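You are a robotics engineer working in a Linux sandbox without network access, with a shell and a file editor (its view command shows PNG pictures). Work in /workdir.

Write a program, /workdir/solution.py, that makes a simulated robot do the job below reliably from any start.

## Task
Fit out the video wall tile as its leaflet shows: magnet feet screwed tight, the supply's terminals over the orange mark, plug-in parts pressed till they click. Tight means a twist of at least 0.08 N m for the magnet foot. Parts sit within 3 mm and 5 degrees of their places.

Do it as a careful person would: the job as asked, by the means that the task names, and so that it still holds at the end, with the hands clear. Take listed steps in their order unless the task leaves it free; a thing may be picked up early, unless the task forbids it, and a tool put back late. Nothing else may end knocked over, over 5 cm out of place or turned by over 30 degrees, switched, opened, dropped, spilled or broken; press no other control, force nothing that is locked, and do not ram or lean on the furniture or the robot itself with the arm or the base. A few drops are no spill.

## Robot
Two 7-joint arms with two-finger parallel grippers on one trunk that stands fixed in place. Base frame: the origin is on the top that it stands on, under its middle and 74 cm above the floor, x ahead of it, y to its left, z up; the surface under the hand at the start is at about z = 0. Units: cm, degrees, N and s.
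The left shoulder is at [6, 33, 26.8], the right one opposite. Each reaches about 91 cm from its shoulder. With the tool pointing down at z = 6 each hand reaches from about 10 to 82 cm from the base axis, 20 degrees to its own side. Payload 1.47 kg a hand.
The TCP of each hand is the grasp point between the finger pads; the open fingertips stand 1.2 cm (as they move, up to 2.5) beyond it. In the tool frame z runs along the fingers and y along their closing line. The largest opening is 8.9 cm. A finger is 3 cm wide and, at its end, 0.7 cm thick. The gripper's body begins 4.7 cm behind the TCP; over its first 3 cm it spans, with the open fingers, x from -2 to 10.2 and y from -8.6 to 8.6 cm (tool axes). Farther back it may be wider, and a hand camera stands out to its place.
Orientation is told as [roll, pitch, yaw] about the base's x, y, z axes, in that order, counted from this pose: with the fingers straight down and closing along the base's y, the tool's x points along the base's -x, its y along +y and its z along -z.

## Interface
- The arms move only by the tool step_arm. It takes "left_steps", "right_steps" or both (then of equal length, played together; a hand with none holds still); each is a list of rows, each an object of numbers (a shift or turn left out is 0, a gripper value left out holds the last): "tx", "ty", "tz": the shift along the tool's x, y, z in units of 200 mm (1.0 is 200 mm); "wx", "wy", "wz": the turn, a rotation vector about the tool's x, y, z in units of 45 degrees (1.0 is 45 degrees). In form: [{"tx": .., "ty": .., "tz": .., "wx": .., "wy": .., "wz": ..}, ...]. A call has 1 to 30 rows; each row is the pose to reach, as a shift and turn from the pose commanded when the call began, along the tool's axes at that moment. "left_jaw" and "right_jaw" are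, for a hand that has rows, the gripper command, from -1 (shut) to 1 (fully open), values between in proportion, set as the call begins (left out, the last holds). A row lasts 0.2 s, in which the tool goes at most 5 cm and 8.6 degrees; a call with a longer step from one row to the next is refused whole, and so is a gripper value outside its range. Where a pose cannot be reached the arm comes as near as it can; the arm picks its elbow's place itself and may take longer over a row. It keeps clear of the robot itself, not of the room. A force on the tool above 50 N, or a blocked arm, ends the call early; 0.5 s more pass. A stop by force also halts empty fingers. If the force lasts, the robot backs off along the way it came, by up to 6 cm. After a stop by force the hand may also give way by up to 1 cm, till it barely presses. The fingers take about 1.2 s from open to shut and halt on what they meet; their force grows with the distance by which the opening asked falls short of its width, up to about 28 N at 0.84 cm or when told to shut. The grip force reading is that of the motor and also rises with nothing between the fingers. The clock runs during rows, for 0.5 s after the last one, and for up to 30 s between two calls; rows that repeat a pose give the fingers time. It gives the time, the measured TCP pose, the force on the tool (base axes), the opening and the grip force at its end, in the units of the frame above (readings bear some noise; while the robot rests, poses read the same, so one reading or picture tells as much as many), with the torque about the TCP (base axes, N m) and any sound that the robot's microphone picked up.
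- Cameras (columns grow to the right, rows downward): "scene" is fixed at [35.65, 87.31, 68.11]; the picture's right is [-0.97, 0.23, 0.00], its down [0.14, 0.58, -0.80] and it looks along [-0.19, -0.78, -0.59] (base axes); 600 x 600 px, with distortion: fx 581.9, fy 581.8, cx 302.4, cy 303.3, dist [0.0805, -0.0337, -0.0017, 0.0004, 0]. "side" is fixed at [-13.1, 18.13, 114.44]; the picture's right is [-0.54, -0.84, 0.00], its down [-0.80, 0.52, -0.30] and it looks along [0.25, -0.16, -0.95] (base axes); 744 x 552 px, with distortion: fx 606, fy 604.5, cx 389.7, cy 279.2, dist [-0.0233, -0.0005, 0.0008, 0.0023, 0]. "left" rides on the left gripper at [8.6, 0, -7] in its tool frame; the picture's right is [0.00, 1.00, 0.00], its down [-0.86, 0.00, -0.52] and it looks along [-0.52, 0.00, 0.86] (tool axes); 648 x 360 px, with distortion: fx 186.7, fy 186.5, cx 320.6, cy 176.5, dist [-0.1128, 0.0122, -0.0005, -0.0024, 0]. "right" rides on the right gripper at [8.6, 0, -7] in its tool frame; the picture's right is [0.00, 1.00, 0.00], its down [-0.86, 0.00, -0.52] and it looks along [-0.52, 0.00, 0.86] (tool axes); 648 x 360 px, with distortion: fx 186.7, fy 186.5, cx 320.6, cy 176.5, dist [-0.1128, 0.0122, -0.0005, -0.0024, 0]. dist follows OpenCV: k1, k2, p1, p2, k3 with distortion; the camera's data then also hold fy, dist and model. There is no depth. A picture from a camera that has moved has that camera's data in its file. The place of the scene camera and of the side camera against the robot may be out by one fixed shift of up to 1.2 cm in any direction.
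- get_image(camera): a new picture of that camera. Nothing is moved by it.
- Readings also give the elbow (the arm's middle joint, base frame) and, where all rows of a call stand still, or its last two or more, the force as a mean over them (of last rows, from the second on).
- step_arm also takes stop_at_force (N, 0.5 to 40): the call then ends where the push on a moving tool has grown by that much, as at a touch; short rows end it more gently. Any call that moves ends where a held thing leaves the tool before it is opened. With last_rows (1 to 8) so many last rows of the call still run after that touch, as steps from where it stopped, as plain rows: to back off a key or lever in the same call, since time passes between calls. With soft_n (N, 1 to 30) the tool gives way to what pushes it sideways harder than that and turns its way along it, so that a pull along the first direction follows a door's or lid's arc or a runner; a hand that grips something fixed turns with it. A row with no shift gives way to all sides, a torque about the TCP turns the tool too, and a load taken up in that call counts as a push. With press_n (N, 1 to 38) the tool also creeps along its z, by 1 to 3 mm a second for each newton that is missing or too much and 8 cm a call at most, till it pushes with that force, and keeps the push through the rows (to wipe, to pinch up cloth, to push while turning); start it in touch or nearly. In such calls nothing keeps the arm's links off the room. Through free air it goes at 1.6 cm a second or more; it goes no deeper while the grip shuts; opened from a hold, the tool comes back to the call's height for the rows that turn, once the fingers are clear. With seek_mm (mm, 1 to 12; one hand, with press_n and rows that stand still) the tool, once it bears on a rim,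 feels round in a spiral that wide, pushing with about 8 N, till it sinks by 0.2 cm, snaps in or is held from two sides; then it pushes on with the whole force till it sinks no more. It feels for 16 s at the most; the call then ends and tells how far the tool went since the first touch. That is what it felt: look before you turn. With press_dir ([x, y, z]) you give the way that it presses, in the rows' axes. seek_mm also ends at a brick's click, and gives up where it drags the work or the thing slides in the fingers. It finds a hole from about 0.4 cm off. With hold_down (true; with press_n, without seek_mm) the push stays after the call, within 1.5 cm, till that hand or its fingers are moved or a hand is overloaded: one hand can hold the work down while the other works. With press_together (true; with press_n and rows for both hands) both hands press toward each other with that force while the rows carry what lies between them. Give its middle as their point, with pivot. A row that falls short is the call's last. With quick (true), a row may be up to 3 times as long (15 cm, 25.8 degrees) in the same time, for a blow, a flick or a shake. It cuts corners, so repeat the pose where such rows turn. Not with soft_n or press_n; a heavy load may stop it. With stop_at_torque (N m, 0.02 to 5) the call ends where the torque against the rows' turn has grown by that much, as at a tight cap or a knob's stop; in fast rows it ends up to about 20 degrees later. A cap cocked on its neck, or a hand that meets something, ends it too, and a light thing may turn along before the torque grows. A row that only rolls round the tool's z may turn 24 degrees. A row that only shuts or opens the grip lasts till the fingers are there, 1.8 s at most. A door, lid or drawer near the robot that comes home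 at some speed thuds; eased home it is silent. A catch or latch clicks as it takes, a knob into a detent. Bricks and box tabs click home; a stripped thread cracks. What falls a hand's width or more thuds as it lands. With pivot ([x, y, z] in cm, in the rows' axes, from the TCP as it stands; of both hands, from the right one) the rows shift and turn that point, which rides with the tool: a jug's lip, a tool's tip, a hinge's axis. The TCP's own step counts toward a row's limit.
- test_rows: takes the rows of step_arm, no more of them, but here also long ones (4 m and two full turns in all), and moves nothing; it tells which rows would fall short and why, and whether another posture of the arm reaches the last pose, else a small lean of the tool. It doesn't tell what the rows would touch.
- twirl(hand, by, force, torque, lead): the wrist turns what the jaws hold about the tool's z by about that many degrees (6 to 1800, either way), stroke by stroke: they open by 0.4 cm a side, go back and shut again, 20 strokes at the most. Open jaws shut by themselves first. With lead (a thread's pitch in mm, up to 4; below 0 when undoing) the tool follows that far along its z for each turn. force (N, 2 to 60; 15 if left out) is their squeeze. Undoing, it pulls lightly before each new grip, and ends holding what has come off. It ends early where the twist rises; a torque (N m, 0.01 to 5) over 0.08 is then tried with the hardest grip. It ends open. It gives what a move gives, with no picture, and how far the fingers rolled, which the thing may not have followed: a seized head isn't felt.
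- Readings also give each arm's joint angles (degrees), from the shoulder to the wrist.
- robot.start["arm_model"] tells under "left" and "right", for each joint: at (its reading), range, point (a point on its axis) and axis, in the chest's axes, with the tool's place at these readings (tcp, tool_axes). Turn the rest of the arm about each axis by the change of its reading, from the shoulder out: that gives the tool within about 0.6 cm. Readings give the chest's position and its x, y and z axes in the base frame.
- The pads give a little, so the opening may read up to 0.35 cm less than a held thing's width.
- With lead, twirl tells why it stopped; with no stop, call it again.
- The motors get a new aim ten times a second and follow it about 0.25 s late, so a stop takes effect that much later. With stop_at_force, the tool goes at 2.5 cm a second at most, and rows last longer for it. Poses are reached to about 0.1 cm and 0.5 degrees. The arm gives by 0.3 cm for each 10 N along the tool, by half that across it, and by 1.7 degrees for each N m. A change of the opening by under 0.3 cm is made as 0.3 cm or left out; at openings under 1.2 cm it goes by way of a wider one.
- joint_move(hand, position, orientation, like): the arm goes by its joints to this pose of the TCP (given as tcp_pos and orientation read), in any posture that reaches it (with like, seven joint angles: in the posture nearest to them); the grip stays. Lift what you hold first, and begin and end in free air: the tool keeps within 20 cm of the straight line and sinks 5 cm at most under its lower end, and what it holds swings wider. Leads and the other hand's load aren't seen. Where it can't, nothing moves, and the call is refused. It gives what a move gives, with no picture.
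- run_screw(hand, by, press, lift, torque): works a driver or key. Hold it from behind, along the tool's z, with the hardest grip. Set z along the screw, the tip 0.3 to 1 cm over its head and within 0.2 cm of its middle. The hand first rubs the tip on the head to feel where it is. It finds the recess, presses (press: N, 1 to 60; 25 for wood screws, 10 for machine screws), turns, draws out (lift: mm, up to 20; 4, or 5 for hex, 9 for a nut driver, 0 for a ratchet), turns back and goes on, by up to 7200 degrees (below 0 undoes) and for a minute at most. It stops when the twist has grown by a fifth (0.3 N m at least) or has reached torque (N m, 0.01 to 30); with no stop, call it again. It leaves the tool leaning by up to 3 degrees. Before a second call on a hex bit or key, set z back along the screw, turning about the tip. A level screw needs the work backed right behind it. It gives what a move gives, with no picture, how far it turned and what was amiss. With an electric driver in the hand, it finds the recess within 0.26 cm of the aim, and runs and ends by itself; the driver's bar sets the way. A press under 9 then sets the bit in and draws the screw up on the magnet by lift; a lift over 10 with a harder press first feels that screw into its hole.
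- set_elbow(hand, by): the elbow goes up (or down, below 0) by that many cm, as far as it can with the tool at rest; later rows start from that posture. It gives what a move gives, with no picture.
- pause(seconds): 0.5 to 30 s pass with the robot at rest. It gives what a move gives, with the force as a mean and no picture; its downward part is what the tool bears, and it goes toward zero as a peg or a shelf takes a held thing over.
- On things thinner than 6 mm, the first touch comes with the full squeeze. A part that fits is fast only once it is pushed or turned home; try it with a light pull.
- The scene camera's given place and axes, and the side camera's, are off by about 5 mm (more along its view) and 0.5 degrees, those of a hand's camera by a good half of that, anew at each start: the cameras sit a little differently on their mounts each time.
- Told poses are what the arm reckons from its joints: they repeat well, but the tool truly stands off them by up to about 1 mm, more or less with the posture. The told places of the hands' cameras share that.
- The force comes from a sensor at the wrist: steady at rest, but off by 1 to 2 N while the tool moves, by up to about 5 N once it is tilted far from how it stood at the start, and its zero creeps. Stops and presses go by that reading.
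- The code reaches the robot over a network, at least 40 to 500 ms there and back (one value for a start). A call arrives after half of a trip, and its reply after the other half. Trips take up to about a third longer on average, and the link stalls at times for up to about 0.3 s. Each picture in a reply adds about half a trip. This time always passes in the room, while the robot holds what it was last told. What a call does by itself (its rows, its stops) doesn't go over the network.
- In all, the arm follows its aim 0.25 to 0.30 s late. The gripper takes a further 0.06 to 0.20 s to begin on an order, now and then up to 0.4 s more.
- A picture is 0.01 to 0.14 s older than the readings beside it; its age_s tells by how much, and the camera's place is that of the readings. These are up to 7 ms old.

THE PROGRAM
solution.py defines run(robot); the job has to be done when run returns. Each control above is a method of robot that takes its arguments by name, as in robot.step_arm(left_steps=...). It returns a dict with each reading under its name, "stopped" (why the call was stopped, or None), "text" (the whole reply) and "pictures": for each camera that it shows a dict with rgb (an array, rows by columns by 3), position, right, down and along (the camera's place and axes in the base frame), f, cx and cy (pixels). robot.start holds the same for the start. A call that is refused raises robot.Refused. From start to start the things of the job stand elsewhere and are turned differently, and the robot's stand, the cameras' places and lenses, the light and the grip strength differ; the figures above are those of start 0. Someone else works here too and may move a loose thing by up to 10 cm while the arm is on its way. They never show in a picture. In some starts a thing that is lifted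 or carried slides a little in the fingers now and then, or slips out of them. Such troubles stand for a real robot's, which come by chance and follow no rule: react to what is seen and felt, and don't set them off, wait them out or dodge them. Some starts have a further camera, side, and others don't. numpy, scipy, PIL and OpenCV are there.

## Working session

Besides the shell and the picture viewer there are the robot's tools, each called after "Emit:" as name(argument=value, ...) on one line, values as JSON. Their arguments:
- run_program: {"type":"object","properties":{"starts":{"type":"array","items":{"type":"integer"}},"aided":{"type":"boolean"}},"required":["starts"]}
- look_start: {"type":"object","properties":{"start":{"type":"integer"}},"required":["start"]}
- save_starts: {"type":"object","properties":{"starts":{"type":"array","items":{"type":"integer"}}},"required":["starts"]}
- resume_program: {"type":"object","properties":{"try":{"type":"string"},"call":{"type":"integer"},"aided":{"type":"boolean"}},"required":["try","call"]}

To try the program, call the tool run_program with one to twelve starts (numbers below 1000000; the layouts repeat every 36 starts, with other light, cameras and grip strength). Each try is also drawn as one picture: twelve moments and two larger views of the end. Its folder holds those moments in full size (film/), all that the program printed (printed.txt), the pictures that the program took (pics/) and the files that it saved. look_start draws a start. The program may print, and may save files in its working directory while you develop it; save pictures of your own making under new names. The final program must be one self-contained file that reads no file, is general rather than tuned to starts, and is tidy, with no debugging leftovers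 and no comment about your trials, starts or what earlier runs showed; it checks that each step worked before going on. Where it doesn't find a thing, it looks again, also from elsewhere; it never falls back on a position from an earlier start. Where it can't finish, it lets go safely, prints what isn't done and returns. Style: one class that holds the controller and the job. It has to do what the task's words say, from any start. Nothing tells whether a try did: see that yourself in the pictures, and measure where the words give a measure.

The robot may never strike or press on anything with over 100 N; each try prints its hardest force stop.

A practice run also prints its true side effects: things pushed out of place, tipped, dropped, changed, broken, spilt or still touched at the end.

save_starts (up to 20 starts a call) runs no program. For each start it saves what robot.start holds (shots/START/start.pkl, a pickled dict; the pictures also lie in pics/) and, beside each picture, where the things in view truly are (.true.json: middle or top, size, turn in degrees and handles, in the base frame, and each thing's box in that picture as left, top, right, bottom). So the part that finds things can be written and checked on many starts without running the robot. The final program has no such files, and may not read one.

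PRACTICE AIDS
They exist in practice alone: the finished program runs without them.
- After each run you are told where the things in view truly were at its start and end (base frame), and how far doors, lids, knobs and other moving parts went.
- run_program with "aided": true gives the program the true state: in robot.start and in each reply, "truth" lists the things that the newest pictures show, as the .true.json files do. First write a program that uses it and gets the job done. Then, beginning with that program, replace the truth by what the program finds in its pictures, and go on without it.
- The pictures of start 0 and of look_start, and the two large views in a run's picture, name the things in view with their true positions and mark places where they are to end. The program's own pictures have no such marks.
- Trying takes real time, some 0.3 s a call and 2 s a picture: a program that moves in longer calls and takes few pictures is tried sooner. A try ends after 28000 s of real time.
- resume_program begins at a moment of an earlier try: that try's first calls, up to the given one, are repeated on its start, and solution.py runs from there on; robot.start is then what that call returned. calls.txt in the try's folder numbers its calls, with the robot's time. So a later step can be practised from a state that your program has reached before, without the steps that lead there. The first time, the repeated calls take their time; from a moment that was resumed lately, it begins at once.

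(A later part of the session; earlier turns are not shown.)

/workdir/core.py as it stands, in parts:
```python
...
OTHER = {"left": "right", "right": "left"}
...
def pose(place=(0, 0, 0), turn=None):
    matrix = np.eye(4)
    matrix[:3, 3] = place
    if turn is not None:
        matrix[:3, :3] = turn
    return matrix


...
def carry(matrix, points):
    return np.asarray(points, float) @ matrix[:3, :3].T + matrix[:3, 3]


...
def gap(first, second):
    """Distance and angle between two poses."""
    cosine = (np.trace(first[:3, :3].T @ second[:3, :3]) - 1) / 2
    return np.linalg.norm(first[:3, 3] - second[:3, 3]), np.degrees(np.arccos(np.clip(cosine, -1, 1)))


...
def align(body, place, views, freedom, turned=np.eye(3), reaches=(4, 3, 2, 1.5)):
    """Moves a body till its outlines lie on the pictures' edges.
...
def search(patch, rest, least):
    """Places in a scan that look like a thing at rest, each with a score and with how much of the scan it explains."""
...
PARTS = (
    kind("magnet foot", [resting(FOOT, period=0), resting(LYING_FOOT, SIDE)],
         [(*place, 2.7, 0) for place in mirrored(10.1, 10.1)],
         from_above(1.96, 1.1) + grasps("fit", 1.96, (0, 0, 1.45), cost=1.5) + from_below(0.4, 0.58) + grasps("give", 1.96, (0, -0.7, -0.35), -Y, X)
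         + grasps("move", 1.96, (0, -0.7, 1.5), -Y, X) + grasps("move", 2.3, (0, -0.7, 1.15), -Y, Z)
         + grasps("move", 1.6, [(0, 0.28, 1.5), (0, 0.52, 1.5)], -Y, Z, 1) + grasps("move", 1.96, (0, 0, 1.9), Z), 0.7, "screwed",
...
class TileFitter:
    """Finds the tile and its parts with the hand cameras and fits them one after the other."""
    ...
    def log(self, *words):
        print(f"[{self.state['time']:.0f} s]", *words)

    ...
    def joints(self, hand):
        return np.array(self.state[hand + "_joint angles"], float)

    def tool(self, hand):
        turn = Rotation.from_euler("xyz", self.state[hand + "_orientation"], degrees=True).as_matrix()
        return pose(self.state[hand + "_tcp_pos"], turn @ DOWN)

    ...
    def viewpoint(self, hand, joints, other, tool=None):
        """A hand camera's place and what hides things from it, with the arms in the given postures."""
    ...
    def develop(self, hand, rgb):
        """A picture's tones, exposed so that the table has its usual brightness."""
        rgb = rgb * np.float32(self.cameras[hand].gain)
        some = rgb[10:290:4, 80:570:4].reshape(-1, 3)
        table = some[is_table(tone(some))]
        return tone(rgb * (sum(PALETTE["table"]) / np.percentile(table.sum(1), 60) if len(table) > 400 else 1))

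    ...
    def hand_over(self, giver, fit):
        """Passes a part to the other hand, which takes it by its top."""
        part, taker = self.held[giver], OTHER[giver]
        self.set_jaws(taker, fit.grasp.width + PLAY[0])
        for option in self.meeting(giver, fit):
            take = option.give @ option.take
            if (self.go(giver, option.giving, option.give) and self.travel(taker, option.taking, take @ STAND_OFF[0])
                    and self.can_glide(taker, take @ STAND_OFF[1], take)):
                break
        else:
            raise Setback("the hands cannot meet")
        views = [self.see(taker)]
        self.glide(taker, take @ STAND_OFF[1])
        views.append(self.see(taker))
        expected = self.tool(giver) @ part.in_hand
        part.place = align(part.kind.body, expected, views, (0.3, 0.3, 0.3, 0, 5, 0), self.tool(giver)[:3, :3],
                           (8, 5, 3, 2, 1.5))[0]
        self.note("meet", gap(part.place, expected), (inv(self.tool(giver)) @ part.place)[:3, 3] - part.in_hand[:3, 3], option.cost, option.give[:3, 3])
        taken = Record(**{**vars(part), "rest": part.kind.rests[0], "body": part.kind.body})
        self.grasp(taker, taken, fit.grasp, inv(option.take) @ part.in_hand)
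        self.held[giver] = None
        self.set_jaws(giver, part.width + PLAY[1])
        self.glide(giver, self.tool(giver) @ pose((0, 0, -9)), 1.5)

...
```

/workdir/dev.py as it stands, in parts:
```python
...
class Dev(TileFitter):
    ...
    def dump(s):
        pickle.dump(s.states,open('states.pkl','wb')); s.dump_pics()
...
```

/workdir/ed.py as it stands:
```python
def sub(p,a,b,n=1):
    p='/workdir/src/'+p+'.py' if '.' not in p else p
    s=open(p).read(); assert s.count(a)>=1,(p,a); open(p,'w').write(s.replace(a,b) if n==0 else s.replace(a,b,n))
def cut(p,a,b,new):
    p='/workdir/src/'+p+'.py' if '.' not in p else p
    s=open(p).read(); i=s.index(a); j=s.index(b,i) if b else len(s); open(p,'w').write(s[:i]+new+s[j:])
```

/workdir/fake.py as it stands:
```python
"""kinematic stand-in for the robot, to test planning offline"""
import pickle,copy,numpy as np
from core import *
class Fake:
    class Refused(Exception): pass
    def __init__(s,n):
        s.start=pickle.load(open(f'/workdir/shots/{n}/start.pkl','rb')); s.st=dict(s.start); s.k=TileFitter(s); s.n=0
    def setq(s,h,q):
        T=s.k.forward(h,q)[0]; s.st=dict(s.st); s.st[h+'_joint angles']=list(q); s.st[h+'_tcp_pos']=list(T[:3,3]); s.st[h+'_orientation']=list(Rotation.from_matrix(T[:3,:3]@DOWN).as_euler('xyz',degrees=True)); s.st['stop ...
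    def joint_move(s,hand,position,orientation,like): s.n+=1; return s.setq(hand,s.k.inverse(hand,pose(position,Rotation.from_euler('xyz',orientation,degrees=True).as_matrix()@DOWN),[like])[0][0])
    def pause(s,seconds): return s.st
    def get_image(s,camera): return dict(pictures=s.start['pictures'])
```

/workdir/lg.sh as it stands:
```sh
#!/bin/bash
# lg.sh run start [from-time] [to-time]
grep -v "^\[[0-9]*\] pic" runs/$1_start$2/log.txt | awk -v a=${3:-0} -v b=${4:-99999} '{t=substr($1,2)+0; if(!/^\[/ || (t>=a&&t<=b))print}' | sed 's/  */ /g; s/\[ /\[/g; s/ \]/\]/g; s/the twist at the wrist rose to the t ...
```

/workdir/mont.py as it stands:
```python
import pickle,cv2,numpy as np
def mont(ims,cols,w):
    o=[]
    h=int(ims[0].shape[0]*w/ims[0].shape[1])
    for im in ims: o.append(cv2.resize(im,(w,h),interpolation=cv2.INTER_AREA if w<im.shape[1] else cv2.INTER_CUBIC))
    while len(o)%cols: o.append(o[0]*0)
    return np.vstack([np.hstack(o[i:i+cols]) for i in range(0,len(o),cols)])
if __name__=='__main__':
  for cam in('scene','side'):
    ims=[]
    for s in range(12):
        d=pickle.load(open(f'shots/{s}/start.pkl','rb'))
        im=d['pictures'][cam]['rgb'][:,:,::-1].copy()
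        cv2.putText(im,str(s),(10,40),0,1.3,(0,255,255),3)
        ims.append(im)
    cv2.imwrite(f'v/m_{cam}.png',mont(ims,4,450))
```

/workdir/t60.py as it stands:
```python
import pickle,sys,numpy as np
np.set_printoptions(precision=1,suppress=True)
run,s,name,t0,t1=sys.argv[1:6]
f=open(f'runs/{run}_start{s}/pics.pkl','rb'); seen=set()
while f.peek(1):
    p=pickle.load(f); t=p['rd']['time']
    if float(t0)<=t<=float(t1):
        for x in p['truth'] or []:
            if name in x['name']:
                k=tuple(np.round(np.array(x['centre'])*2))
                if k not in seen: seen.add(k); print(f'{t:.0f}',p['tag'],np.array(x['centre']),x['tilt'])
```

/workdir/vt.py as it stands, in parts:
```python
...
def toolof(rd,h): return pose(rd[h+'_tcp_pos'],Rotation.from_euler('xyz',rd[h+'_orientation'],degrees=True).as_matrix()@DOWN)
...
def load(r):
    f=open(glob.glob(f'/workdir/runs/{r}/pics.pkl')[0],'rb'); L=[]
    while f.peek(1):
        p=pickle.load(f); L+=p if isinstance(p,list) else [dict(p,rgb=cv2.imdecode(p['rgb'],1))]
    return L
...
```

```bash
cd /workdir; python3 t60.py 076 178 "locating pin" 0 9999 | head -4; ./lg.sh 076 178 | cut -c1-200; ./lg.sh 075 169 | cut -c1-200
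```

```text
2280 sight [47.  -3.8  4.1] 1
2280 sight [ 46.8 -14.2   4.4] 9
[2264] restored 2268.9 install
[2280] TRUE left [0.24 -0.05 -0.75] tilt 0 0.14
[2280] in hand [-0. 0.04] -6.53 0.5 0.52
[2288] rim -0.69
[2297] probe [0. 0.] [0.14 -0.08] 0.01 0.02
[2308] probe [-0.04 0.] [0.05 -0.13] 0.0 0.07
[2319] probe [0.04 -0.] [-0.03 -0.08] 0.06 0.06
[2330] probe [0.02 0.04] [0.01 -0.1] 0.03 0.08
[2343] probe [-0.02 0.04] [0.01 -0.13] 0.06 0.1
[2355] probe [0.08 0.02] [0.09 -0.14] 0.08 0.11
[2366] probe [-0.08 0.02] [-0.1 -0.11] 0.11 0.15
[2376] probe [0.06 0.06] [0.11 -0.06] 0.1 0.15
[2387] probe [-0.06 0.06] [-0.02 -0.05] 0.11 0.15
[2398] probe [-0.12 0.] [-0.05 -0.1] 0.18 0.19
[2411] probe [-0. 0.08] [-0.02 -0.02] 0.12 0.18
[2423] probe [-0.12 0.04] [-0.13 -0.13] 0.16 0.22
[2437] probe [0.12 0.04] [0.42 0.05] 0.2 0.92
[2439] push [-3.3 1.6 14.5] snap -0.09 [-0.01 0.05] 2
[2440] at [-0.01 0.05 -0.23]
[2444] carrying handle fitted
[2889] restored 2882.8 advance
[2889] -- locating pin
[2889] traced
[2889] locating pin: it had to be searched for
[2889] -- locating pin
[2942] locating pin: it had to be searched for
[2942] -- locating pin
[2966] measured 0 [38.13 -11.41 5.17] [-0.19 -0.21 -0.22] TILTED 33.52
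[2966] locating pin: it is not where it was thought to be
[2966] -- locating pin
[2977] measured 1 [52.25 11.99 1.13] [1.63 1.59 1.55] TILTED 81.52
[2983] measured 1 [52.27 11.97 1.] [1.5 1.49 1.27] 90.0
[2993] take right move 1.24 2.74 [0.21 6.41] 0.93 0.96 4.86
[3008] LOST in joint_move [array([45.98, 16.2 , 8.13]), array([23.11, 62.41, 38.79])] None None
[3008] locating pin: it slipped out of the fingers
[3008] -- locating pin
[3020] traced [47.2 16.5 1.9 1.56]
[3020] locating pin: it had to be searched for
[3020] -- locating pin
[3066] locating pin: it had to be searched for
[3066] -- locating pin
[3087] measured 1 [47.52 16.04 1.95] [1.84 1.79 1.69] 90.0
[3094] take right give 0.54 2.04 [0.11 0.53] 0.9 0.91 1.78
[3110] LOST in joint_move [array([43.9 , 15.94, 8.99]), array([22.97, 62.44, 38.82])] None None
[3110] locating pin: it slipped out of the fingers
[3110] -- locating pin
[3122] traced [43.8 17. 1.9 1.59]
[3122] locating pin: it had to be searched for
[3122] -- locating pin
[3129] measured 1 [44.09 16.73 1.78] [1.9 1.56 1.12] 90.0
[3144] take right give 0.54 0.9 [0.13 0.45] 0.92 1.0 2.75
[3166] TRUE right [0.1 -0.01 -0.07] tilt 45 45.1
[3169] TRUE right [0.1 -0.01 -0.07] tilt 45 45.1
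[3169] meet [0.49 2.85] [0.35 -0.19 -0.28] 2.74 [22.15 14.93 9.74]
[3192] TRUE left [-0.11 -0.08 0.11] tilt 4 0.22
[3192] in hand [0. 0.02] -2.51 0.63 0.72
[3197] rim 0.23
[3206] probe [0. 0.] [-0.04 0.01] 0.1 0.22
[3214] push [-3.1 -1.4 21.8] -0.18 [-0.08 -0.07] 9
[3214] at [-0.09 -0.06 -0.33]
[3227] top left 0.35
[3237] push [-2.1 2.5 30.4] snap 0.26 [0. 0.24] 13
[3240] locating pin fitted
```

```bash
cd /workdir; cat > t83.py <<'E'
import glob,re,sys,numpy as np,collections
D=collections.defaultdict(list)
for f in sorted(glob.glob(f'runs/{sys.argv[1]}*/log.txt')):
    kind=None; met=None; tr=None; cur=None
    for l in open(f):
        m=re.search(r'\] -- (.*)',l)
        if m: kind=m[1]; met=None; cur=None
        v=lambda s:np.array(s.split(),float)
        m=re.search(r'meet \[.*?\] \[(.*?)\]',l)
        if m: met=v(m[1])
        m=re.search(r'TRUE \w+ \[(.*?)\] tilt (\d+)',l)
        if m: tr=v(m[1]); tilt=int(m[2])
        m=re.search(r'\] rim (\S+)',l)
        if m: cur=dict(f=f[5:17],met=met,tr=tr,rim=float(m[1]),n=0,tilt=tilt); D[kind,met is not None].append(cur)
        if '] probe' in l and cur: cur['n']+=1
for (k,h),L in sorted(D.items()):
    T=np.array([c['tr'] for c in L]); n=np.array([c['n'] for c in L])
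    print(k,'HO' if h else '--',len(L),'mean',T.mean(0).round(2),'sd',T.std(0).round(2),'probes',np.bincount(n))
for c in D['carrying handle',True]: print(c)
E
python3 t83.py "07[24]"
```

```text
carrying handle -- 6 mean [ 0.04  0.02 -0.17] sd [0.13 0.03 0.16] probes [0 4 1 0 0 1]
carrying handle HO 17 mean [-0.01  0.01 -0.17] sd [0.11 0.06 0.17] probes [ 1 14  1  0  0  0  0  0  0  0  0  0  0  0  1]
hub board -- 24 mean [ 0.03  0.01 -0.01] sd [0.07 0.05 0.04] probes [ 0 24]
hub cover -- 24 mean [-0.   -0.01  0.05] sd [0.06 0.04 0.21] probes [ 1 23]
locating pin HO 45 mean [-0.1  -0.    0.05] sd [0.08 0.05 0.12] probes [ 0 42  3]
magnet foot -- 92 mean [-0.02  0.01  0.02] sd [0.09 0.05 0.07] probes [ 0 80  7  2  0  0  1  0  0  0  0  0  0  0  2]
magnet foot HO 6 mean [0.01 0.01 0.04] sd [0.1  0.03 0.05] probes [0 6]
power inlet -- 20 mean [ 0.02  0.01 -0.04] sd [0.07 0.04 0.07] probes [ 0 19  0  0  1]
power inlet HO 3 mean [-0.02  0.01 -0.08] sd [0.03 0.05 0.05] probes [0 3]
power outlet -- 23 mean [ 0.   -0.    0.01] sd [0.05 0.04 0.06] probes [ 0 22  1]
power supply -- 24 mean [-0.01  0.01  0.05] sd [0.07 0.05 0.14] probes [ 1 23]
receiving card -- 24 mean [-0.03  0.01  0.02] sd [0.04 0.04 0.07] probes [ 0 17  4  0  0  1  1  0  0  0  0  0  0  0  1]
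side lock -- 6 mean [0.11 0.05 0.01] sd [0.05 0.06 0.1 ] probes [0 5 0 1]
side lock HO 45 mean [ 0.13  0.01 -0.21] sd [0.12 0.05 0.29] probes [ 1 25  6  3  3  2  0  1  0  0  1  0  0  0  3]
{'f': '072_start155', 'met': array([ 0.02, -0.08,  0.05]), 'tr': array([-0.07,  0.11, -0.07]), 'rim': -0.07, 'n': 2, 'tilt': 1}
{'f': '072_start157', 'met': array([0.2 , 0.1 , 0.11]), 'tr': array([ 0.06, -0.03, -0.16]), 'rim': -0.1, 'n': 1, 'tilt': 1}
{'f': '072_start158', 'met': array([-0.05,  0.19,  0.07]), 'tr': array([-0.06,  0.01,  0.01]), 'rim': -0.01, 'n': 1, 'tilt': 1}
{'f': '072_start160', 'met': array([ 0.38, -0.12, -0.07]), 'tr': array([-0.12, -0.02, -0.11]), 'rim': -0.07, 'n': 1, 'tilt': 0}
{'f': '072_start161', 'met': array([-0.  ,  0.11, -0.09]), 'tr': array([-0.05,  0.  , -0.1 ]), 'rim': -0.05, 'n': 1, 'tilt': 0}
{'f': '072_start162', 'met': array([ 0.12, -0.2 , -0.1 ]), 'tr': array([-0.19,  0.03, -0.04]), 'rim': 0.03, 'n': 1, 'tilt': 0}
{'f': '072_start164', 'met': array([0.23, 0.04, 0.14]), 'tr': array([ 0.02,  0.05, -0.2 ]), 'rim': -0.19, 'n': 1, 'tilt': 1}
{'f': '072_start166', 'met': array([-0.2 ,  0.08, -0.01]), 'tr': array([ 0.03, -0.04, -0.23]), 'rim': -0.18, 'n': 1, 'tilt': 1}
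{'f': '074_start168', 'met': array([ 0.23, -0.17, -0.11]), 'tr': array([-0.06,  0.07, -0.2 ]), 'rim': -0.11, 'n': 1, 'tilt': 0}
{'f': '074_start172', 'met': array([0.52, 0.12, 0.07]), 'tr': array([ 0.22,  0.02, -0.56]), 'rim': -0.61, 'n': 0, 'tilt': 0}
{'f': '074_start174', 'met': array([-0.1 ,  0.11,  0.04]), 'tr': array([ 0.03, -0.01, -0.22]), 'rim': -0.18, 'n': 1, 'tilt': 1}
{'f': '074_start175', 'met': array([ 0.14, -0.21,  0.01]), 'tr': array([-0.12,  0.11, -0.  ]), 'rim': -0.0, 'n': 1, 'tilt': 1}
{'f': '074_start176', 'met': array([ 0.22, -0.04,  0.12]), 'tr': array([-0.01,  0.03, -0.29]), 'rim': -0.14, 'n': 1, 'tilt': 1}
{'f': '074_start177', 'met': array([ 0.22, -0.02, -0.05]), 'tr': array([ 0.02, -0.1 , -0.23]), 'rim': -0.21, 'n': 1, 'tilt': 1}
{'f': '074_start178', 'met': array([-0.51, -0.26, -0.03]), 'tr': array([ 0.26, -0.09, -0.52]), 'rim': -0.6, 'n': 14, 'tilt': 0}
{'f': '074_start179', 'met': array([-0.15,  0.2 ,  0.16]), 'tr': array([-0.04,  0.1 , -0.11]), 'rim': -0.15, 'n': 1, 'tilt': 1}
{'f': '074_start201', 'met': array([-0.19,  0.06,  0.12]), 'tr': array([-0.06, -0.06,  0.17]), 'rim': 0.19, 'n': 1, 'tilt': 2}
```

```bash
cd /workdir; cat > t84.py <<'E'
import glob,re,sys,numpy as np,collections
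v=lambda s:np.array(s.split(),float)
for f in sorted(glob.glob(f'runs/{sys.argv[1]}*/log.txt')):
    kind=None; cur=None
    for l in list(open(f))+['] -- x']:
        if cur and ('] -- ' in l or 'TRUE' in l):
            if kind==sys.argv[2] and len(cur['p'])!=1 or sys.argv[3:] and kind==sys.argv[2]: print(f[5:17],cur['t'],'true',cur['tr'],'tilt',cur['tilt'],'seen',cur['ih'],'rim',cur['rim'],'n',len(cur['p']),'last',cur['p'][-1:],cur.get('at'))
            cur=None
        m=re.search(r'\] -- (.*)',l)
        if m: kind=m[1]
        m=re.search(r'TRUE \w+ \[(.*?)\] tilt (\d+)',l)
        if m: tr=v(m[1]); tilt=int(m[2])
        m=re.search(r'in hand (.*)',l)
        if m: ih=' '.join(m[1].split())
        m=re.search(r'\[(\d+)\] rim (\S+)',l)
        if m: cur=dict(t=m[1],tr=tr,rim=float(m[2]),p=[],tilt=tilt,ih=ih)
        m=re.search(r'\] probe (.*)',l)
        if m and cur: cur['p'].append(' '.join(m[1].split()))
E
python3 t84.py "07[24]" "side lock"; python3 t84.py "07[24]" "receiving card";  python3 t84.py "07[24]" "magnet foot"
```

```text
072_start155 1855 true [ 0.18  0.06 -0.23] tilt 5 seen [-0.12 0.01] 2.89 0.59 0.67 rim -0.02 n 5 last ['[-0.02 0.06] [-0.07 -0.01] 0.02 0.13'] None
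072_start156 1868 true [ 0.12  0.09 -0.22] tilt 5 seen [-0.21 -0.01] 4.11 0.46 0.53 rim 0.14 n 14 last ['[-0.22 -0. ] [-0.19 -0.04] 0.18 0.22'] None
072_start157 2016 true [ 0.16  0.05 -0.18] tilt 1 seen [-0.02 0. ] -0.66 0.78 0.84 rim -0.05 n 4 last ['[-0.14 0. ] [-0.14 -0.06] 0.28 0.7'] None
072_start158 1758 true [ 0.15  0.12 -0.06] tilt 4 seen [-0.09 0.02] 4.34 0.76 0.91 rim 0.16 n 14 last ['[-0.04 -0.12] [-0.04 -0.06] 0.17 0.17'] None
072_start159 1756 true [ 0.13  0.02 -0.1 ] tilt 1 seen [0. 0.03] 0.95 0.75 0.73 rim -0.1 n 2 last ['[-0.04 -0. ] [-0.13 -0.05] 0.15 0.68'] None
072_start159 1877 true [ 0.12  0.04 -0.19] tilt 3 seen [-0.04 0. ] 4.11 0.62 0.79 rim -0.04 n 10 last ['[-0.16 0.04] [-0.25 -0.11] 0.11 0.78'] None
072_start161 1527 true [ 0.15 -0.03 -0.09] tilt 2 seen [0. 0.] 1.96 0.47 0.58 rim -0.06 n 2 last ['[-0.04 -0.02] [-0.04 -0.13] 0.05 0.7'] None
072_start164 2432 true [ 0.24  0.04 -0.6 ] tilt 2 seen [-0.2 0.01] -5.16 0.88 0.86 rim -0.46 n 3 last ['[-0.08 0.02] [-0.03 0.13] 0.01 0.19'] None
072_start166 1505 true [ 0.24  0.06 -1.16] tilt 2 seen [-0.52 -0.02] 7.72 0.46 0.54 rim -0.57 n 14 last ['[-0.26 0.02] [-0.19 0.07] 0.06 0.06'] None
072_start166 1698 true [ 0.15 -0.02 -0.06] tilt 3 seen [-0.02 0. ] 0.96 0.7 0.77 rim 0.04 n 3 last ['[-0.02 -0.04] [-0.19 -0.11] 0.1 0.76'] None
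074_start168 1604 true [ 0.13 -0.07 -0.09] tilt 6 seen [-0.01 0.03] 0.87 0.7 0.7 rim 0.08 n 3 last ['[-0.04 0.04] [-0.22 0.03] 0.13 0.74'] None
074_start168 1773 true [ 0.17 -0.07 -0.26] tilt 4 seen [-0.2 0.02] 4.51 0.56 0.66 rim -0.0 n 2 last ['[-0.08 0.02] [-0.27 -0.14] 0.2 0.77'] None
074_start169 2413 true [ 0.19  0.04 -0.27] tilt 5 seen [-0.23 0.01] 7.16 0.46 0.55 rim 0.09 n 7 last ['[-0.04 0.06] [-0.05 -0.03] 0.04 0.19'] None
074_start169 2588 true [ 0.21  0.01 -0.22] tilt 2 seen [-0.15 0.01] 1.89 0.48 0.61 rim -0.05 n 4 last ['[-0.12 -0.02] [-0.32 -0.06] 0.16 0.75'] None
074_start170 1501 true [ 0.42  0.07 -1.19] tilt 1 seen [-0.39 -0.01] 5.68 0.53 0.52 rim -0.63 n 0 last [] None
074_start170 1664 true [-0.15  0.03 -0.21] tilt 2 seen [-0.38 -0.01] 3.72 0.49 0.62 rim 0.16 n 5 last ['[-0.16 0. ] [-0.33 -0.05] 0.17 0.73'] None
074_start174 1741 true [ 0.17 -0.03 -0.23] tilt 4 seen [-0.16 0. ] 2.86 0.76 0.91 rim -0.07 n 4 last ['[-0.08 0.04] [-0.31 -0.1 ] 0.15 0.74'] None
074_start174 1895 true [ 0.41 -0.01 -0.69] tilt 3 seen [-0.03 0.01] -7.69 0.76 0.86 rim -0.51 n 2 last ['[-0.04 0. ] [ 0.04 -0.09] 0.16 0.31'] None
074_start176 1501 true [ 0.07 -0.05  0.01] tilt 3 seen [-0.01 0. ] 2.2 0.7 0.88 rim 0.11 n 3 last ['[-0.08 -0. ] [-0.24 -0.02] 0.13 0.73'] None
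074_start178 1671 true [ 0.05 -0.05 -0.32] tilt 2 seen [-0.17 -0.01] -0.26 0.72 0.72 rim -0.09 n 2 last ['[-0.08 0.02] [-0.2 -0.07] 0.07 0.69'] None
074_start201 1945 true [0.03 0.01 0.19] tilt 4 seen [ 0.14 -0.03] 0.44 0.9 0.83 rim 0.17 n 2 last ['[0.04 0. ] [-0.04 0.25] 0.03 0.76'] None
072_start155 1311 true [-0.03  0.1   0.02] tilt 0 seen [-0.02 0.01] -1.77 0.69 0.74 rim -0.01 n 2 last ['[-0.04 0.02] [-0.1 -0.25] -0.11 0.09'] None
072_start157 1314 true [-0.05  0.03  0.01] tilt 0 seen [-0. 0.01] -1.7 0.62 0.69 rim -0.0 n 5 last ['[-0.04 0.08] [0.02 0.37] -0.16 0.05'] None
072_start160 1165 true [-0.07  0.01 -0.01] tilt 1 seen [-0.04 -0.01] -2.32 0.63 0.71 rim 0.02 n 2 last ['[-0.08 0. ] [-0.02 -0.13] -0.15 0.07'] None
072_start164 1685 true [0.01 0.02 0.24] tilt 0 seen [ 0.13 -0. ] -0.52 0.5 0.52 rim 0.2 n 2 last ['[-0.04 -0. ] [0.02 0. ] -0.02 0.13'] None
074_start174 1150 true [-0.    0.03 -0.03] tilt 0 seen [-0.02 -0.01] -0.7 0.59 0.62 rim 0.01 n 14 last ['[ 0.1 -0.12] [ 0.13 -0.12] -0.01 -0.01'] None
074_start179 1013 true [-0.02  0.05 -0.03] tilt 0 seen [-0. -0.01] -1.02 0.76 0.74 rim -0.03 n 6 last ['[ 0.08 -0.02] [ 0.13 -0.11] -0.17 0.05'] None
074_start201 1211 true [-0.04 -0.05  0.23] tilt 0 seen [ 0.13 -0.01] 0.51 0.59 0.6 rim 0.23 n 2 last ['[-0.04 -0. ] [ 0.02 -0.04] -0.07 0.05'] None
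072_start155 382 true [-0.01  0.06  0.04] tilt 2 seen [-0.09 0. ] -3.27 0.56 0.55 rim 0.21 n 14 last ['[-0.2 -0.02] [-0.59 -0.05] 0.13 0.13'] None
072_start155 573 true [-0.05 -0.05  0.1 ] tilt 1 seen [-0.03 0.01] 1.06 0.61 0.61 rim 0.12 n 2 last ['[-0.07 0. ] [-0.38 -0.01] 0.23 0.23'] None
072_start156 182 true [ 0.01 -0.02 -0.01] tilt 0 seen [-0.03 0. ] -2.14 0.73 0.74 rim 0.04 n 2 last ['[-0.08 -0.02] [-0.01 0.03] 0.21 0.21'] None
072_start156 415 true [-0.1   0.1   0.01] tilt 1 seen [-0.02 -0.02] 0.57 0.78 0.75 rim 0.09 n 14 last ['[-0.2 0.02] [-0.08 0.06] -0.29 -0.29'] None
072_start158 385 true [-0.45  0.11  0.42] tilt 7 seen [0.08 0. ] -1.51 0.82 0.78 rim 0.3 n 3 last ['[ 0.1 -0.02] [ 0.07 -0.02] 0.28 0.28'] None
072_start163 630 true [-0.02  0.02  0.07] tilt 1 seen [-0.03 -0.01] 1.37 0.58 0.57 rim -0.02 n 2 last ['[-0.06 -0.02] [-0.15 -0.06] 0.26 0.26'] None
072_start164 410 true [ 0.01 -0.01  0.  ] tilt 0 seen [-0.06 -0.01] 0.88 0.74 0.75 rim -0.04 n 2 last ['[0.04 0.02] [0.03 0.04] 0.27 0.27'] None
074_start168 138 true [-0.04 -0.04 -0.07] tilt 2 seen [-0.05 -0.02] -0.28 0.47 0.49 rim -0.06 n 2 last ['[ 0.1 -0. ] [ 0.08 -0.03] 0.21 0.21'] None
074_start168 776 true [-0.07  0.01 -0.02] tilt 2 seen [-0.06 -0.01] -1.96 0.54 0.45 rim 0.15 n 6 last ['[-0.06 0.08] [-0.37 0.06] -0.27 -0.27'] None
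074_start170 370 true [-0.05 -0.06  0.02] tilt 1 seen [-0.07 0.01] 1.42 0.55 0.55 rim 0.08 n 3 last ['[0. 0.04] [-0.03 0.02] 0.25 0.25'] None
074_start178 160 true [-0.22 -0.01  0.17] tilt 7 seen [0.05 0.03] 1.27 0.5 0.51 rim 0.16 n 2 last ['[ 0.06 -0. ] [0.1 0. ] 0.2 0.2'] None
074_start178 645 true [ 0.05 -0.03 -0.05] tilt 1 seen [-0. 0.] 1.08 0.56 0.56 rim 0.05 n 2 last ['[-0.1 -0. ] [-0.14 0.02] 0.24 0.24'] None
```

```bash
cd /workdir; cat vt.py | head -60; grep -n "^def align" -A34 src/b_vision.py; grep -l hand_over t*.py
```

```text
"""dev helpers for vision tests"""
import pickle,sys,glob,time,os
os.system('cd /workdir && python3 -c "import glob;open(\'core.py\',\'w\').write(\'\'.join(open(f).read() for f in sorted(glob.glob(\'src/*.py\'))))"')
from core import *
import core
from mont import mont
np.set_printoptions(precision=2,suppress=True,linewidth=170)
NOM=pose((8.65,0,-7.1),axes((0,1,0),(-.5175,0,.8557)))
def toolof(rd,h): return pose(rd[h+'_tcp_pos'],Rotation.from_euler('xyz',rd[h+'_orientation'],degrees=True).as_matrix()@DOWN)
def mkview(p,mount=NOM,gain=1.,rd=None,h=None):
    rd=rd or p['rd']; h=h or p['cam']; T=toolof(rd,h)
    rgb=cv2.GaussianBlur(np.float32(p['rgb']),(0,0),.5)*np.float32(gain)
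    return Record(rgb=p['rgb'],tones=tone(rgb),camera=T@mount,tool=T,hand=h,width=rd[h+'_width'],focal=np.array([p['f'],p['fy']]),centre=np.array([p['cx'],p['cy']]),lens=p['dist'],size=np.array([648,360]),screens=[(gripper_shape(rd[h+'_width']),T)],balls=np.zeros((0,4)))
def overlay(view,body,place,n=400,reach=2,half=None,edges=True,at=None):
    uv=project(view,carry(place,body.corners)); c=(uv.min(0)+uv.max(0))/2 if at is None else np.array(at); half=half or (uv.max(0)-uv.min(0)).max()/2+6
    k=n/(2*half); M=np.array([[-k,0,n/2+k*c[0]],[0,-k,n/2+k*c[1]]])
    im=cv2.warpAffine(view.rgb[:,:,::-1],M,(n,n),flags=cv2.INTER_CUBIC); im=((im/255)**.75*290).clip(0,255).astype(np.uint8)
    e=find_edges(view,body,place,reach) if edges else None
    if e:
        px=project(view,carry(place,e.points)); q=px+e.across*e.offset[:,None]
        for a,b,t in zip(px@M[:,:2].T+M[:,2],q@M[:,:2].T+M[:,2],e.trust):
            cv2.circle(im,tuple(np.int32(a*16)),20,(255,0,255),-1,cv2.LINE_AA,4)
            if t>.3: cv2.line(im,tuple(np.int32(a*16)),tuple(np.int32(b*16)),(0,255,0),1,cv2.LINE_AA,4)
    return im
def load(r):
    f=open(glob.glob(f'/workdir/runs/{r}/pics.pkl')[0],'rb'); L=[]
    while f.peek(1):
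        p=pickle.load(f); L+=p if isinstance(p,list) else [dict(p,rgb=cv2.imdecode(p['rgb'],1))]
    return L
def label(im,t): cv2.putText(im,str(t),(3,14),0,.45,(0,255,255),1,cv2.LINE_AA); return im
def vec(T): return np.r_[T[:3,3],Rotation.from_matrix(T[:3,:3]).as_rotvec(degrees=True)]
from scipy.optimize import least_squares
from scipy.spatial import cKDTree
def bundle(build,x0,sig,obs,reaches=(3,2,1.5,1.5),names=None):
    """build(x)->dict of bodies ; obs(x)->list of (bodykey, place, view). Gauss-Newton on x with prior sig"""
    x=np.array(x0,float); sig=np.array(sig,float)
    for reach in reaches:
        B=build(x); O=obs(x); E=[]
        for k,T,v in O:
            e=find_edges(v,B[k],T,reach)
            if e:
                key=np.c_[B[k].points,B[k].owners]; e.idx=cKDTree(key).query(np.c_[e.points,e.owners])[1]
            E.append(e)
        def res(x,B2=None):
            B2=B2 or build(x)
            if any(len(B2[k].points)!=len(B[k].points) for k in B): return None
            return np.concatenate([(project(v,carry(T,B2[k].points[e.idx]))*e.across).sum(1)-e.goal for (k,T,v),e in zip(obs(x),E) if e])
        r=res(x); J=[]
        for i in range(len(x)):
            for h in(1e-3,-1e-3):
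                d=np.zeros(len(x));d[i]=h; r2=res(x+d)
                if r2 is not None: J.append((r2-r)/h); break
            else: J.append(0*r)
        J=np.array(J).T; w0=np.concatenate([e.trust*e.length for e in E if e])
        for sp in(.6*reach,.4*reach,.3*reach,.3*reach,.3*reach):
            W=J.T*w0/(1+(r/sp)**2); d=-np.linalg.solve(W@J+np.diag(1/sig**2),W@r+(x-x0)/sig**2); x=x+d; r=r+J@d
    print('median res',np.median(abs(r[w0>0])).round(3),'support',np.average(abs(r)<1,weights=w0).round(2))
    return x
def revw(v,mount): return Record(**{**vars(v),'camera':v.tool@mount})
def tw(x): return twist(np.r_[x[:3],np.radians(x[3:6])])
179:def align(body, place, views, freedom, turned=np.eye(3), reaches=(4, 3, 2, 1.5)):
180-    """Moves a body till its outlines lie on the pictures' edges.
181-
182-    freedom says how far it may shift along and turn about the axes `turned`. Returns the pose and the
183-    share of the outline that was found.
184-    """
185-    frame = pose(carry(place, body.middle), turned)
186-    scale = np.r_[freedom[:3], np.radians(freedom[3:])]
187-    amount, support = np.zeros(6), 0.0
188-
189-    def moved(by):
190-        return frame @ twist(by * scale) @ inv(frame) @ place
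191-
192-    def misses(by):
193-        now = moved(by)
194-        return np.concatenate([(project(edge.view, carry(now, edge.points)) * edge.across).sum(1) - edge.goal
195-                               for edge in edges])
196-
197-    for reach in reaches:
198-        edges = [edge for edge in (find_edges(view, body, moved(amount), reach) for view in views) if edge]
199-        if not edges:
200-            return place, 0.0
201-        trust, length = (np.concatenate([getattr(edge, name) for edge in edges]) for name in ("trust", "length"))
202-        miss = misses(amount)
203-        jacobian = np.column_stack([(misses(amount + nudge) - miss) / 0.01 for nudge in 0.01 * np.eye(6)])
204-        for spread in (0.6 * reach, 0.4 * reach, 0.3 * reach, 0.3 * reach):
205-            weighted = jacobian.T * trust * length / (1 + (miss / spread) ** 2)
206-            change = -np.linalg.solve(weighted @ jacobian + np.eye(6), weighted @ miss + amount)
207-            amount, miss = amount + change, miss + jacobian @ change
208-        support = float(np.average(trust * (np.abs(miss) < 1), weights=length))
209-    return moved(amount), support
210-
211-
212-def backdrop(eye, known, points):
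213-    """The tones that the table and the known things would show through some points, and how high they lie."""
t18.py
t64.py
```

```bash
cd /workdir; cat > t85.py <<'E'
from vt import *
from fake import Fake
import collections
K={k.name:k for k in PARTS}
if not os.path.exists('/tmp/ho.pkl'):
    out=[]
    for d in sorted(glob.glob('runs/07[24]_*'))+sorted(glob.glob('runs/060_*')):
        P=[p for p in load(d[5:]) if p['tag']=='hand_over']
        for a,b in zip(P[::2],P[1::2]):
            if b['rd']['time']-a['rd']['time']<6: out.append((d[5:],a,b))
    pickle.dump(out,open('/tmp/ho.pkl','wb'))
H=pickle.load(open('/tmp/ho.pkl','rb'))
k=TileFitter(Fake(0))
def view(p):
    h=p['cam']; k.state=p['rd']; c=k.cameras[h]; c.mount,c.gain=p['mount'],p['gain']
    c.optics=dict(focal=np.array([p['f'],p['fy']]),centre=np.array([p['cx'],p['cy']]),lens=p['dist'],size=np.array([648,360]))
    k.leaflet=p['leaflet']; v=k.viewpoint(h,k.joints(h),k.joints(OTHER[h]),k.tool(h)); v.rgb=cv2.GaussianBlur(np.float32(p['rgb']),(0,0),.5); v.tones=k.develop(h,v.rgb); return v
EST={'none':None,'now':((.3,.3,.3,0,5,0),(8,5,3,2,1.5)),'y.03':((.3,.03,.3,0,5,0),(8,5,3,2,1.5)),'y.01':((.3,.01,.3,0,5,0),(8,5,3,2,1.5)),'all.03':((.03,.02,.03,0,2,0),(8,5,3,2,1.5)),'y0':((.1,0,.1,0,2,0),(8,5,3,2,1.5))}
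R=collections.defaultdict(list)
for d,a,b in H:
    g=OTHER[a['cam']]; name,ih=a['held'][g]; V=[view(a),view(b)]; G=toolof(b['rd'],g); E=G@ih; B=K[name].body
    c=carry(E,B.middle); T=[t for t in b['truth'] if t['name']==name]
    if not T: continue
    t=np.array(min(T,key=lambda t:np.linalg.norm(t['centre']-c))['centre'])
    if np.linalg.norm(t-c)>2: continue
    row=[]
    for n,e in EST.items():
        P=E if e is None else align(B,E,V,e[0],G[:3,:3],e[1])[0]
        row.append((t-carry(P,B.middle))@V[1].tool[:3,:3])
    R[name].append((d,round(b['rd']['time']),np.array(row)))
for name,L in R.items():
    A=np.array([r for _,_,r in L]); print(name,len(A))
    for i,n in enumerate(EST): print('   %-7s'%n,'mean',A[:,i].mean(0),'sd',A[:,i].std(0),'max',np.abs(A[:,i]).max(0))
pickle.dump(R,open('/tmp/hoR.pkl','wb'))
E
export OMP_NUM_THREADS=1 OPENBLAS_NUM_THREADS=1; time python3 t85.py
```

```text
side lock 63
   none    mean [-0.01 -0.    0.04] sd [0.06 0.04 0.08] max [0.23 0.11 0.2 ]
   now     mean [ 0.14  0.01 -0.2 ] sd [0.11 0.1  0.28] max [0.49 0.22 1.31]
   y.03    mean [0.01 0.01 0.03] sd [0.06 0.1  0.12] max [0.2  0.22 0.42]
   y.01    mean [-0.    0.    0.05] sd [0.06 0.1  0.12] max [0.23 0.25 0.36]
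   all.03  mean [-0.   -0.    0.04] sd [0.06 0.05 0.07] max [0.21 0.12 0.19]
   y0      mean [-0.01  0.01  0.05] sd [0.06 0.08 0.11] max [0.23 0.18 0.39]
locating pin 65
   none    mean [-0.   -0.01  0.01] sd [0.06 0.05 0.08] max [0.21 0.23 0.2 ]
   now     mean [-0.11  0.03  0.06] sd [0.08 0.07 0.09] max [0.27 0.21 0.29]
   y.03    mean [-0.02  0.03 -0.09] sd [0.06 0.07 0.12] max [0.2  0.21 0.37]
   y.01    mean [-0.01  0.03 -0.12] sd [0.06 0.07 0.13] max [0.21 0.21 0.42]
   all.03  mean [-0.02  0.02 -0.  ] sd [0.05 0.05 0.07] max [0.19 0.14 0.21]
   y0      mean [-0.    0.03 -0.07] sd [0.06 0.07 0.09] max [0.21 0.21 0.32]
carrying handle 26
   none    mean [-0.01  0.01  0.01] sd [0.04 0.05 0.08] max [0.1  0.12 0.16]
   now     mean [-0.03  0.01 -0.17] sd [0.13 0.06 0.18] max [0.24 0.12 0.69]
   y.03    mean [-0.01  0.01 -0.19] sd [0.05 0.06 0.12] max [0.1  0.14 0.43]
   y.01    mean [-0.01  0.01 -0.2 ] sd [0.04 0.06 0.11] max [0.1  0.14 0.39]
   all.03  mean [-0.02  0.01 -0.02] sd [0.04 0.04 0.07] max [0.1  0.11 0.15]
   y0      mean [-0.01  0.01 -0.16] sd [0.05 0.06 0.09] max [0.1  0.14 0.34]
magnet foot 13
   none    mean [ 0.02 -0.03  0.02] sd [0.05 0.05 0.04] max [0.11 0.12 0.09]
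   now     mean [ 0.   -0.01  0.02] sd [0.07 0.03 0.08] max [0.11 0.06 0.17]
   y.03    mean [ 0.01 -0.01  0.01] sd [0.05 0.04 0.06] max [0.1  0.06 0.12]
   y.01    mean [ 0.01 -0.    0.01] sd [0.05 0.04 0.08] max [0.11 0.07 0.13]
   all.03  mean [ 0.01 -0.01  0.02] sd [0.04 0.03 0.04] max [0.09 0.06 0.09]
   y0      mean [ 0.02 -0.01  0.  ] sd [0.05 0.04 0.09] max [0.11 0.06 0.13]
power inlet 3
   none    mean [ 0.04 -0.02  0.05] sd [0.02 0.01 0.05] max [0.05 0.04 0.11]
   now     mean [ 0.07  0.08 -0.11] sd [0.09 0.15 0.03] max [0.19 0.23 0.15]
   y.03    mean [ 0.06  0.09 -0.09] sd [0.06 0.15 0.07] max [0.13 0.23 0.18]
   y.01    mean [ 0.04  0.09 -0.07] sd [0.03 0.15 0.12] max [0.07 0.23 0.2 ]
   all.03  mean [ 0.02  0.02 -0.  ] sd [0.06 0.08 0.07] max [0.09 0.1  0.1 ]
   y0      mean [ 0.04  0.08 -0.06] sd [0.02 0.14 0.13] max [0.05 0.22 0.2 ]
real	0m36.869s
user	0m34.638s
sys	0m1.940s
```

```bash
cd /workdir; cat > e7.py <<'E'
from ed import *
sub('j_hand','''        part.place = align(part.kind.body, expected, views, (0.3, 0.3, 0.3, 0, 5, 0), self.tool(giver)[:3, :3],
                           (8, 5, 3, 2, 1.5))[0]
''','''        # The joints tell its place better than the pictures do, unless it has slid between the fingers.
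        kept, slid = (align(part.kind.body, expected, views, (slack, 0.02, slack, 0, turn, 0), self.tool(giver)[:3, :3],
                            (8, 5, 3, 2, 1.5))[0] for slack, turn in ((0.03, 1), (0.3, 5)))
        distance, angle = gap(slid @ pose(part.kind.body.middle), expected @ pose(part.kind.body.middle))
        part.place = slid if distance > 0.5 or angle > 9 else kept
''')
E
python3 e7.py; cat > t86.py <<'E'
exec(open('t85.py').read().split('EST=')[0])
rng=np.random.default_rng(0); R=collections.defaultdict(list)
for d,a,b in H:
    g=OTHER[a['cam']]; name,ih=a['held'][g]; V=[view(a),view(b)]; G=toolof(b['rd'],g); E0=G@ih; B=K[name].body
    c=carry(E0,B.middle); T=[t for t in b['truth'] if t['name']==name]
    if not T: continue
    t=np.array(min(T,key=lambda t:np.linalg.norm(t['centre']-c))['centre']); row=[]
    for s in (0,.3,.7):
        a_=rng.uniform(0,7); E=pose(G[:3,:3]@(s*np.array([np.cos(a_),0,np.sin(a_)])))@E0
        kept,slid=(align(B,E,V,(sl,.02,sl,0,tu,0),G[:3,:3],(8,5,3,2,1.5))[0] for sl,tu in((.03,1),(.3,5)))
        di,an=gap(slid@pose(B.middle),E@pose(B.middle)); P=slid if di>.5 or an>9 else kept
        row.append((np.linalg.norm(t-carry(P,B.middle)),gap(P,E)[1],P is slid,an))
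    R[name].append(row)
for n,L in R.items(): A=np.array(L); print(n,'\n mean',A.mean(0).ravel(),'\n max ',A.max(0).ravel())
E
python3 t86.py
```

```text
side lock 
 mean [0.1  0.83 0.   2.27 0.23 2.32 0.06 2.37 0.19 2.23 0.92 2.26] 
 max  [0.24 2.7  0.   6.69 0.45 5.82 1.   7.38 0.73 7.81 1.   7.81]
locating pin 
 mean [0.09 0.3  0.   2.49 0.26 0.68 0.12 2.5  0.22 2.4  0.91 2.69] 
 max  [0.25 0.75 0.   6.42 0.48 5.42 1.   5.86 1.32 9.95 1.   9.95]
carrying handle 
 mean [0.09 1.19 0.   1.31 0.25 1.84 0.27 1.28 0.34 1.63 0.85 1.42] 
 max  [0.15 2.56 0.   3.64 0.43 4.38 1.   3.7  1.17 5.42 1.   3.68]
magnet foot 
 mean [0.07 0.46 0.   0.93 0.16 1.75 0.   0.89 0.08 1.02 1.   1.02] 
 max  [0.14 1.29 0.   3.36 0.3  3.86 0.   3.27 0.17 3.31 1.   3.31]
power inlet 
 mean [0.12 1.16 0.   3.64 0.22 2.44 0.33 3.6  0.22 3.78 1.   3.78] 
 max  [0.16 1.85 0.   5.4  0.24 5.28 1.   5.28 0.25 5.59 1.   5.59]
```

```bash
cd /workdir; sed -i 's/for slack, turn in ((0.03, 1), (0.3, 5)))/for slack, turn in ((0.03, 0.3), (0.3, 5)))/' src/j_hand.py; for s in 201 168 170 171 172 174 175 176 177 178 179; do echo "== $s"; grep -E "^\[[0-9]+\] [a-z ]+: |no travel|thud|shove " runs/074_start$s/log.txt | grep -v "searched for" | cut -c1-110; done
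```

```text
== 201
[1993] locating pin: the fingers had no room to take it
[2231] locating pin: the fingers did not get hold of it
[2305] locating pin: the fingers had no room to take it
== 168
[810] magnet foot: it slipped out of the fingers
== 170
[1501] side lock: it does not meet its socket
== 171
[552] no travel right True [  65.1    10.7    -0.    122.15    0.     47.14 -114.9 ]
[552] magnet foot: there is no free way for the arm
[777] magnet foot: it is no longer where it was
[1659] side lock: the arm cannot come down there
[1710] side lock: the arm cannot come down there
[2131] carrying handle: it slipped out of the fingers
[2219] carrying handle: it is not where it was thought to be
[2236] carrying handle: it is not where it was thought to be
== 172
[1643] no travel right False [ 45.61  26.27  -0.68 138.07 -30.7  -46.25   9.46]
[1643] no travel right False [  77.68   25.45   -0.65  117.67 -105.04   40.86  138.11]
[1643] no travel right False [ 74.96   7.64  -0.07 136.88 -57.66  14.41  78.72]
[1643] no travel right False [ 72.6   24.54  -0.69 114.17 -81.14  28.36 112.6 ]
[2131] carrying handle: it does not meet its socket
== 174
[1267] receiving card: it does not go into its socket
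[1426] power supply: it is no longer where it was
== 175
[986] hub board: it slipped out of the fingers
[1198] hub board: it slipped out of the fingers
[1278] no travel left True [77.75 62.94  0.   42.21 -0.01 74.85 77.36]
[1278] receiving card: there is no free way for the arm
[1321] receiving card: it slipped out of the fingers
== 176
[1678] locating pin: the fingers did not get hold of it
== 177
[1308] no travel left True [77.66 53.    0.   59.7  -0.   67.3  -5.38]
[1308] power supply: there is no free way for the arm
[1329] no travel left True [77.79 59.57  0.   47.9  -0.   72.52 -5.3 ]
[1329] power supply: there is no free way for the arm
[1420] power supply: the fingers did not get hold of it
[1430] power supply: it is not where it was thought to be
== 178
[1306] power supply: it does not meet its socket
[1714] side lock: it is not where it was thought to be
== 179
[1444] side lock: it slipped out of the fingers
[1589] shove right drag [16.  0.  0.] -10.91 [ 0.  0. -1.]
[1627] side lock: the fingers had no room to take it
[1636] side lock: it is not where it was thought to be
[1647] shove left drag [16.  0.  0.] -10.78 [ 0.  0. -1.]
[1687] side lock: the fingers had no room to take it
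[1696] shove right drag [ 6.   10.39  0.  ] -10.0 [ 0.  0. -1.]
[1731] side lock: the fingers had no room to take it
[1759] side lock: the fingers did not get hold of it
[1790] no travel right False [-61.  -25.3   0.7 115.    0.3  90.4  -0.4]
[1872] side lock: it is not where it was thought to be
[1884] side lock: it is not where it was thought to be
[1896] side lock: it is not where it was thought to be
[1908] shove left drag [16.  0.  0.] -9.44 [-0.37  0.   -0.93]
[1930] side lock: the fingers had no room to take it
[2197] locating pin: it slipped out of the fingers
```

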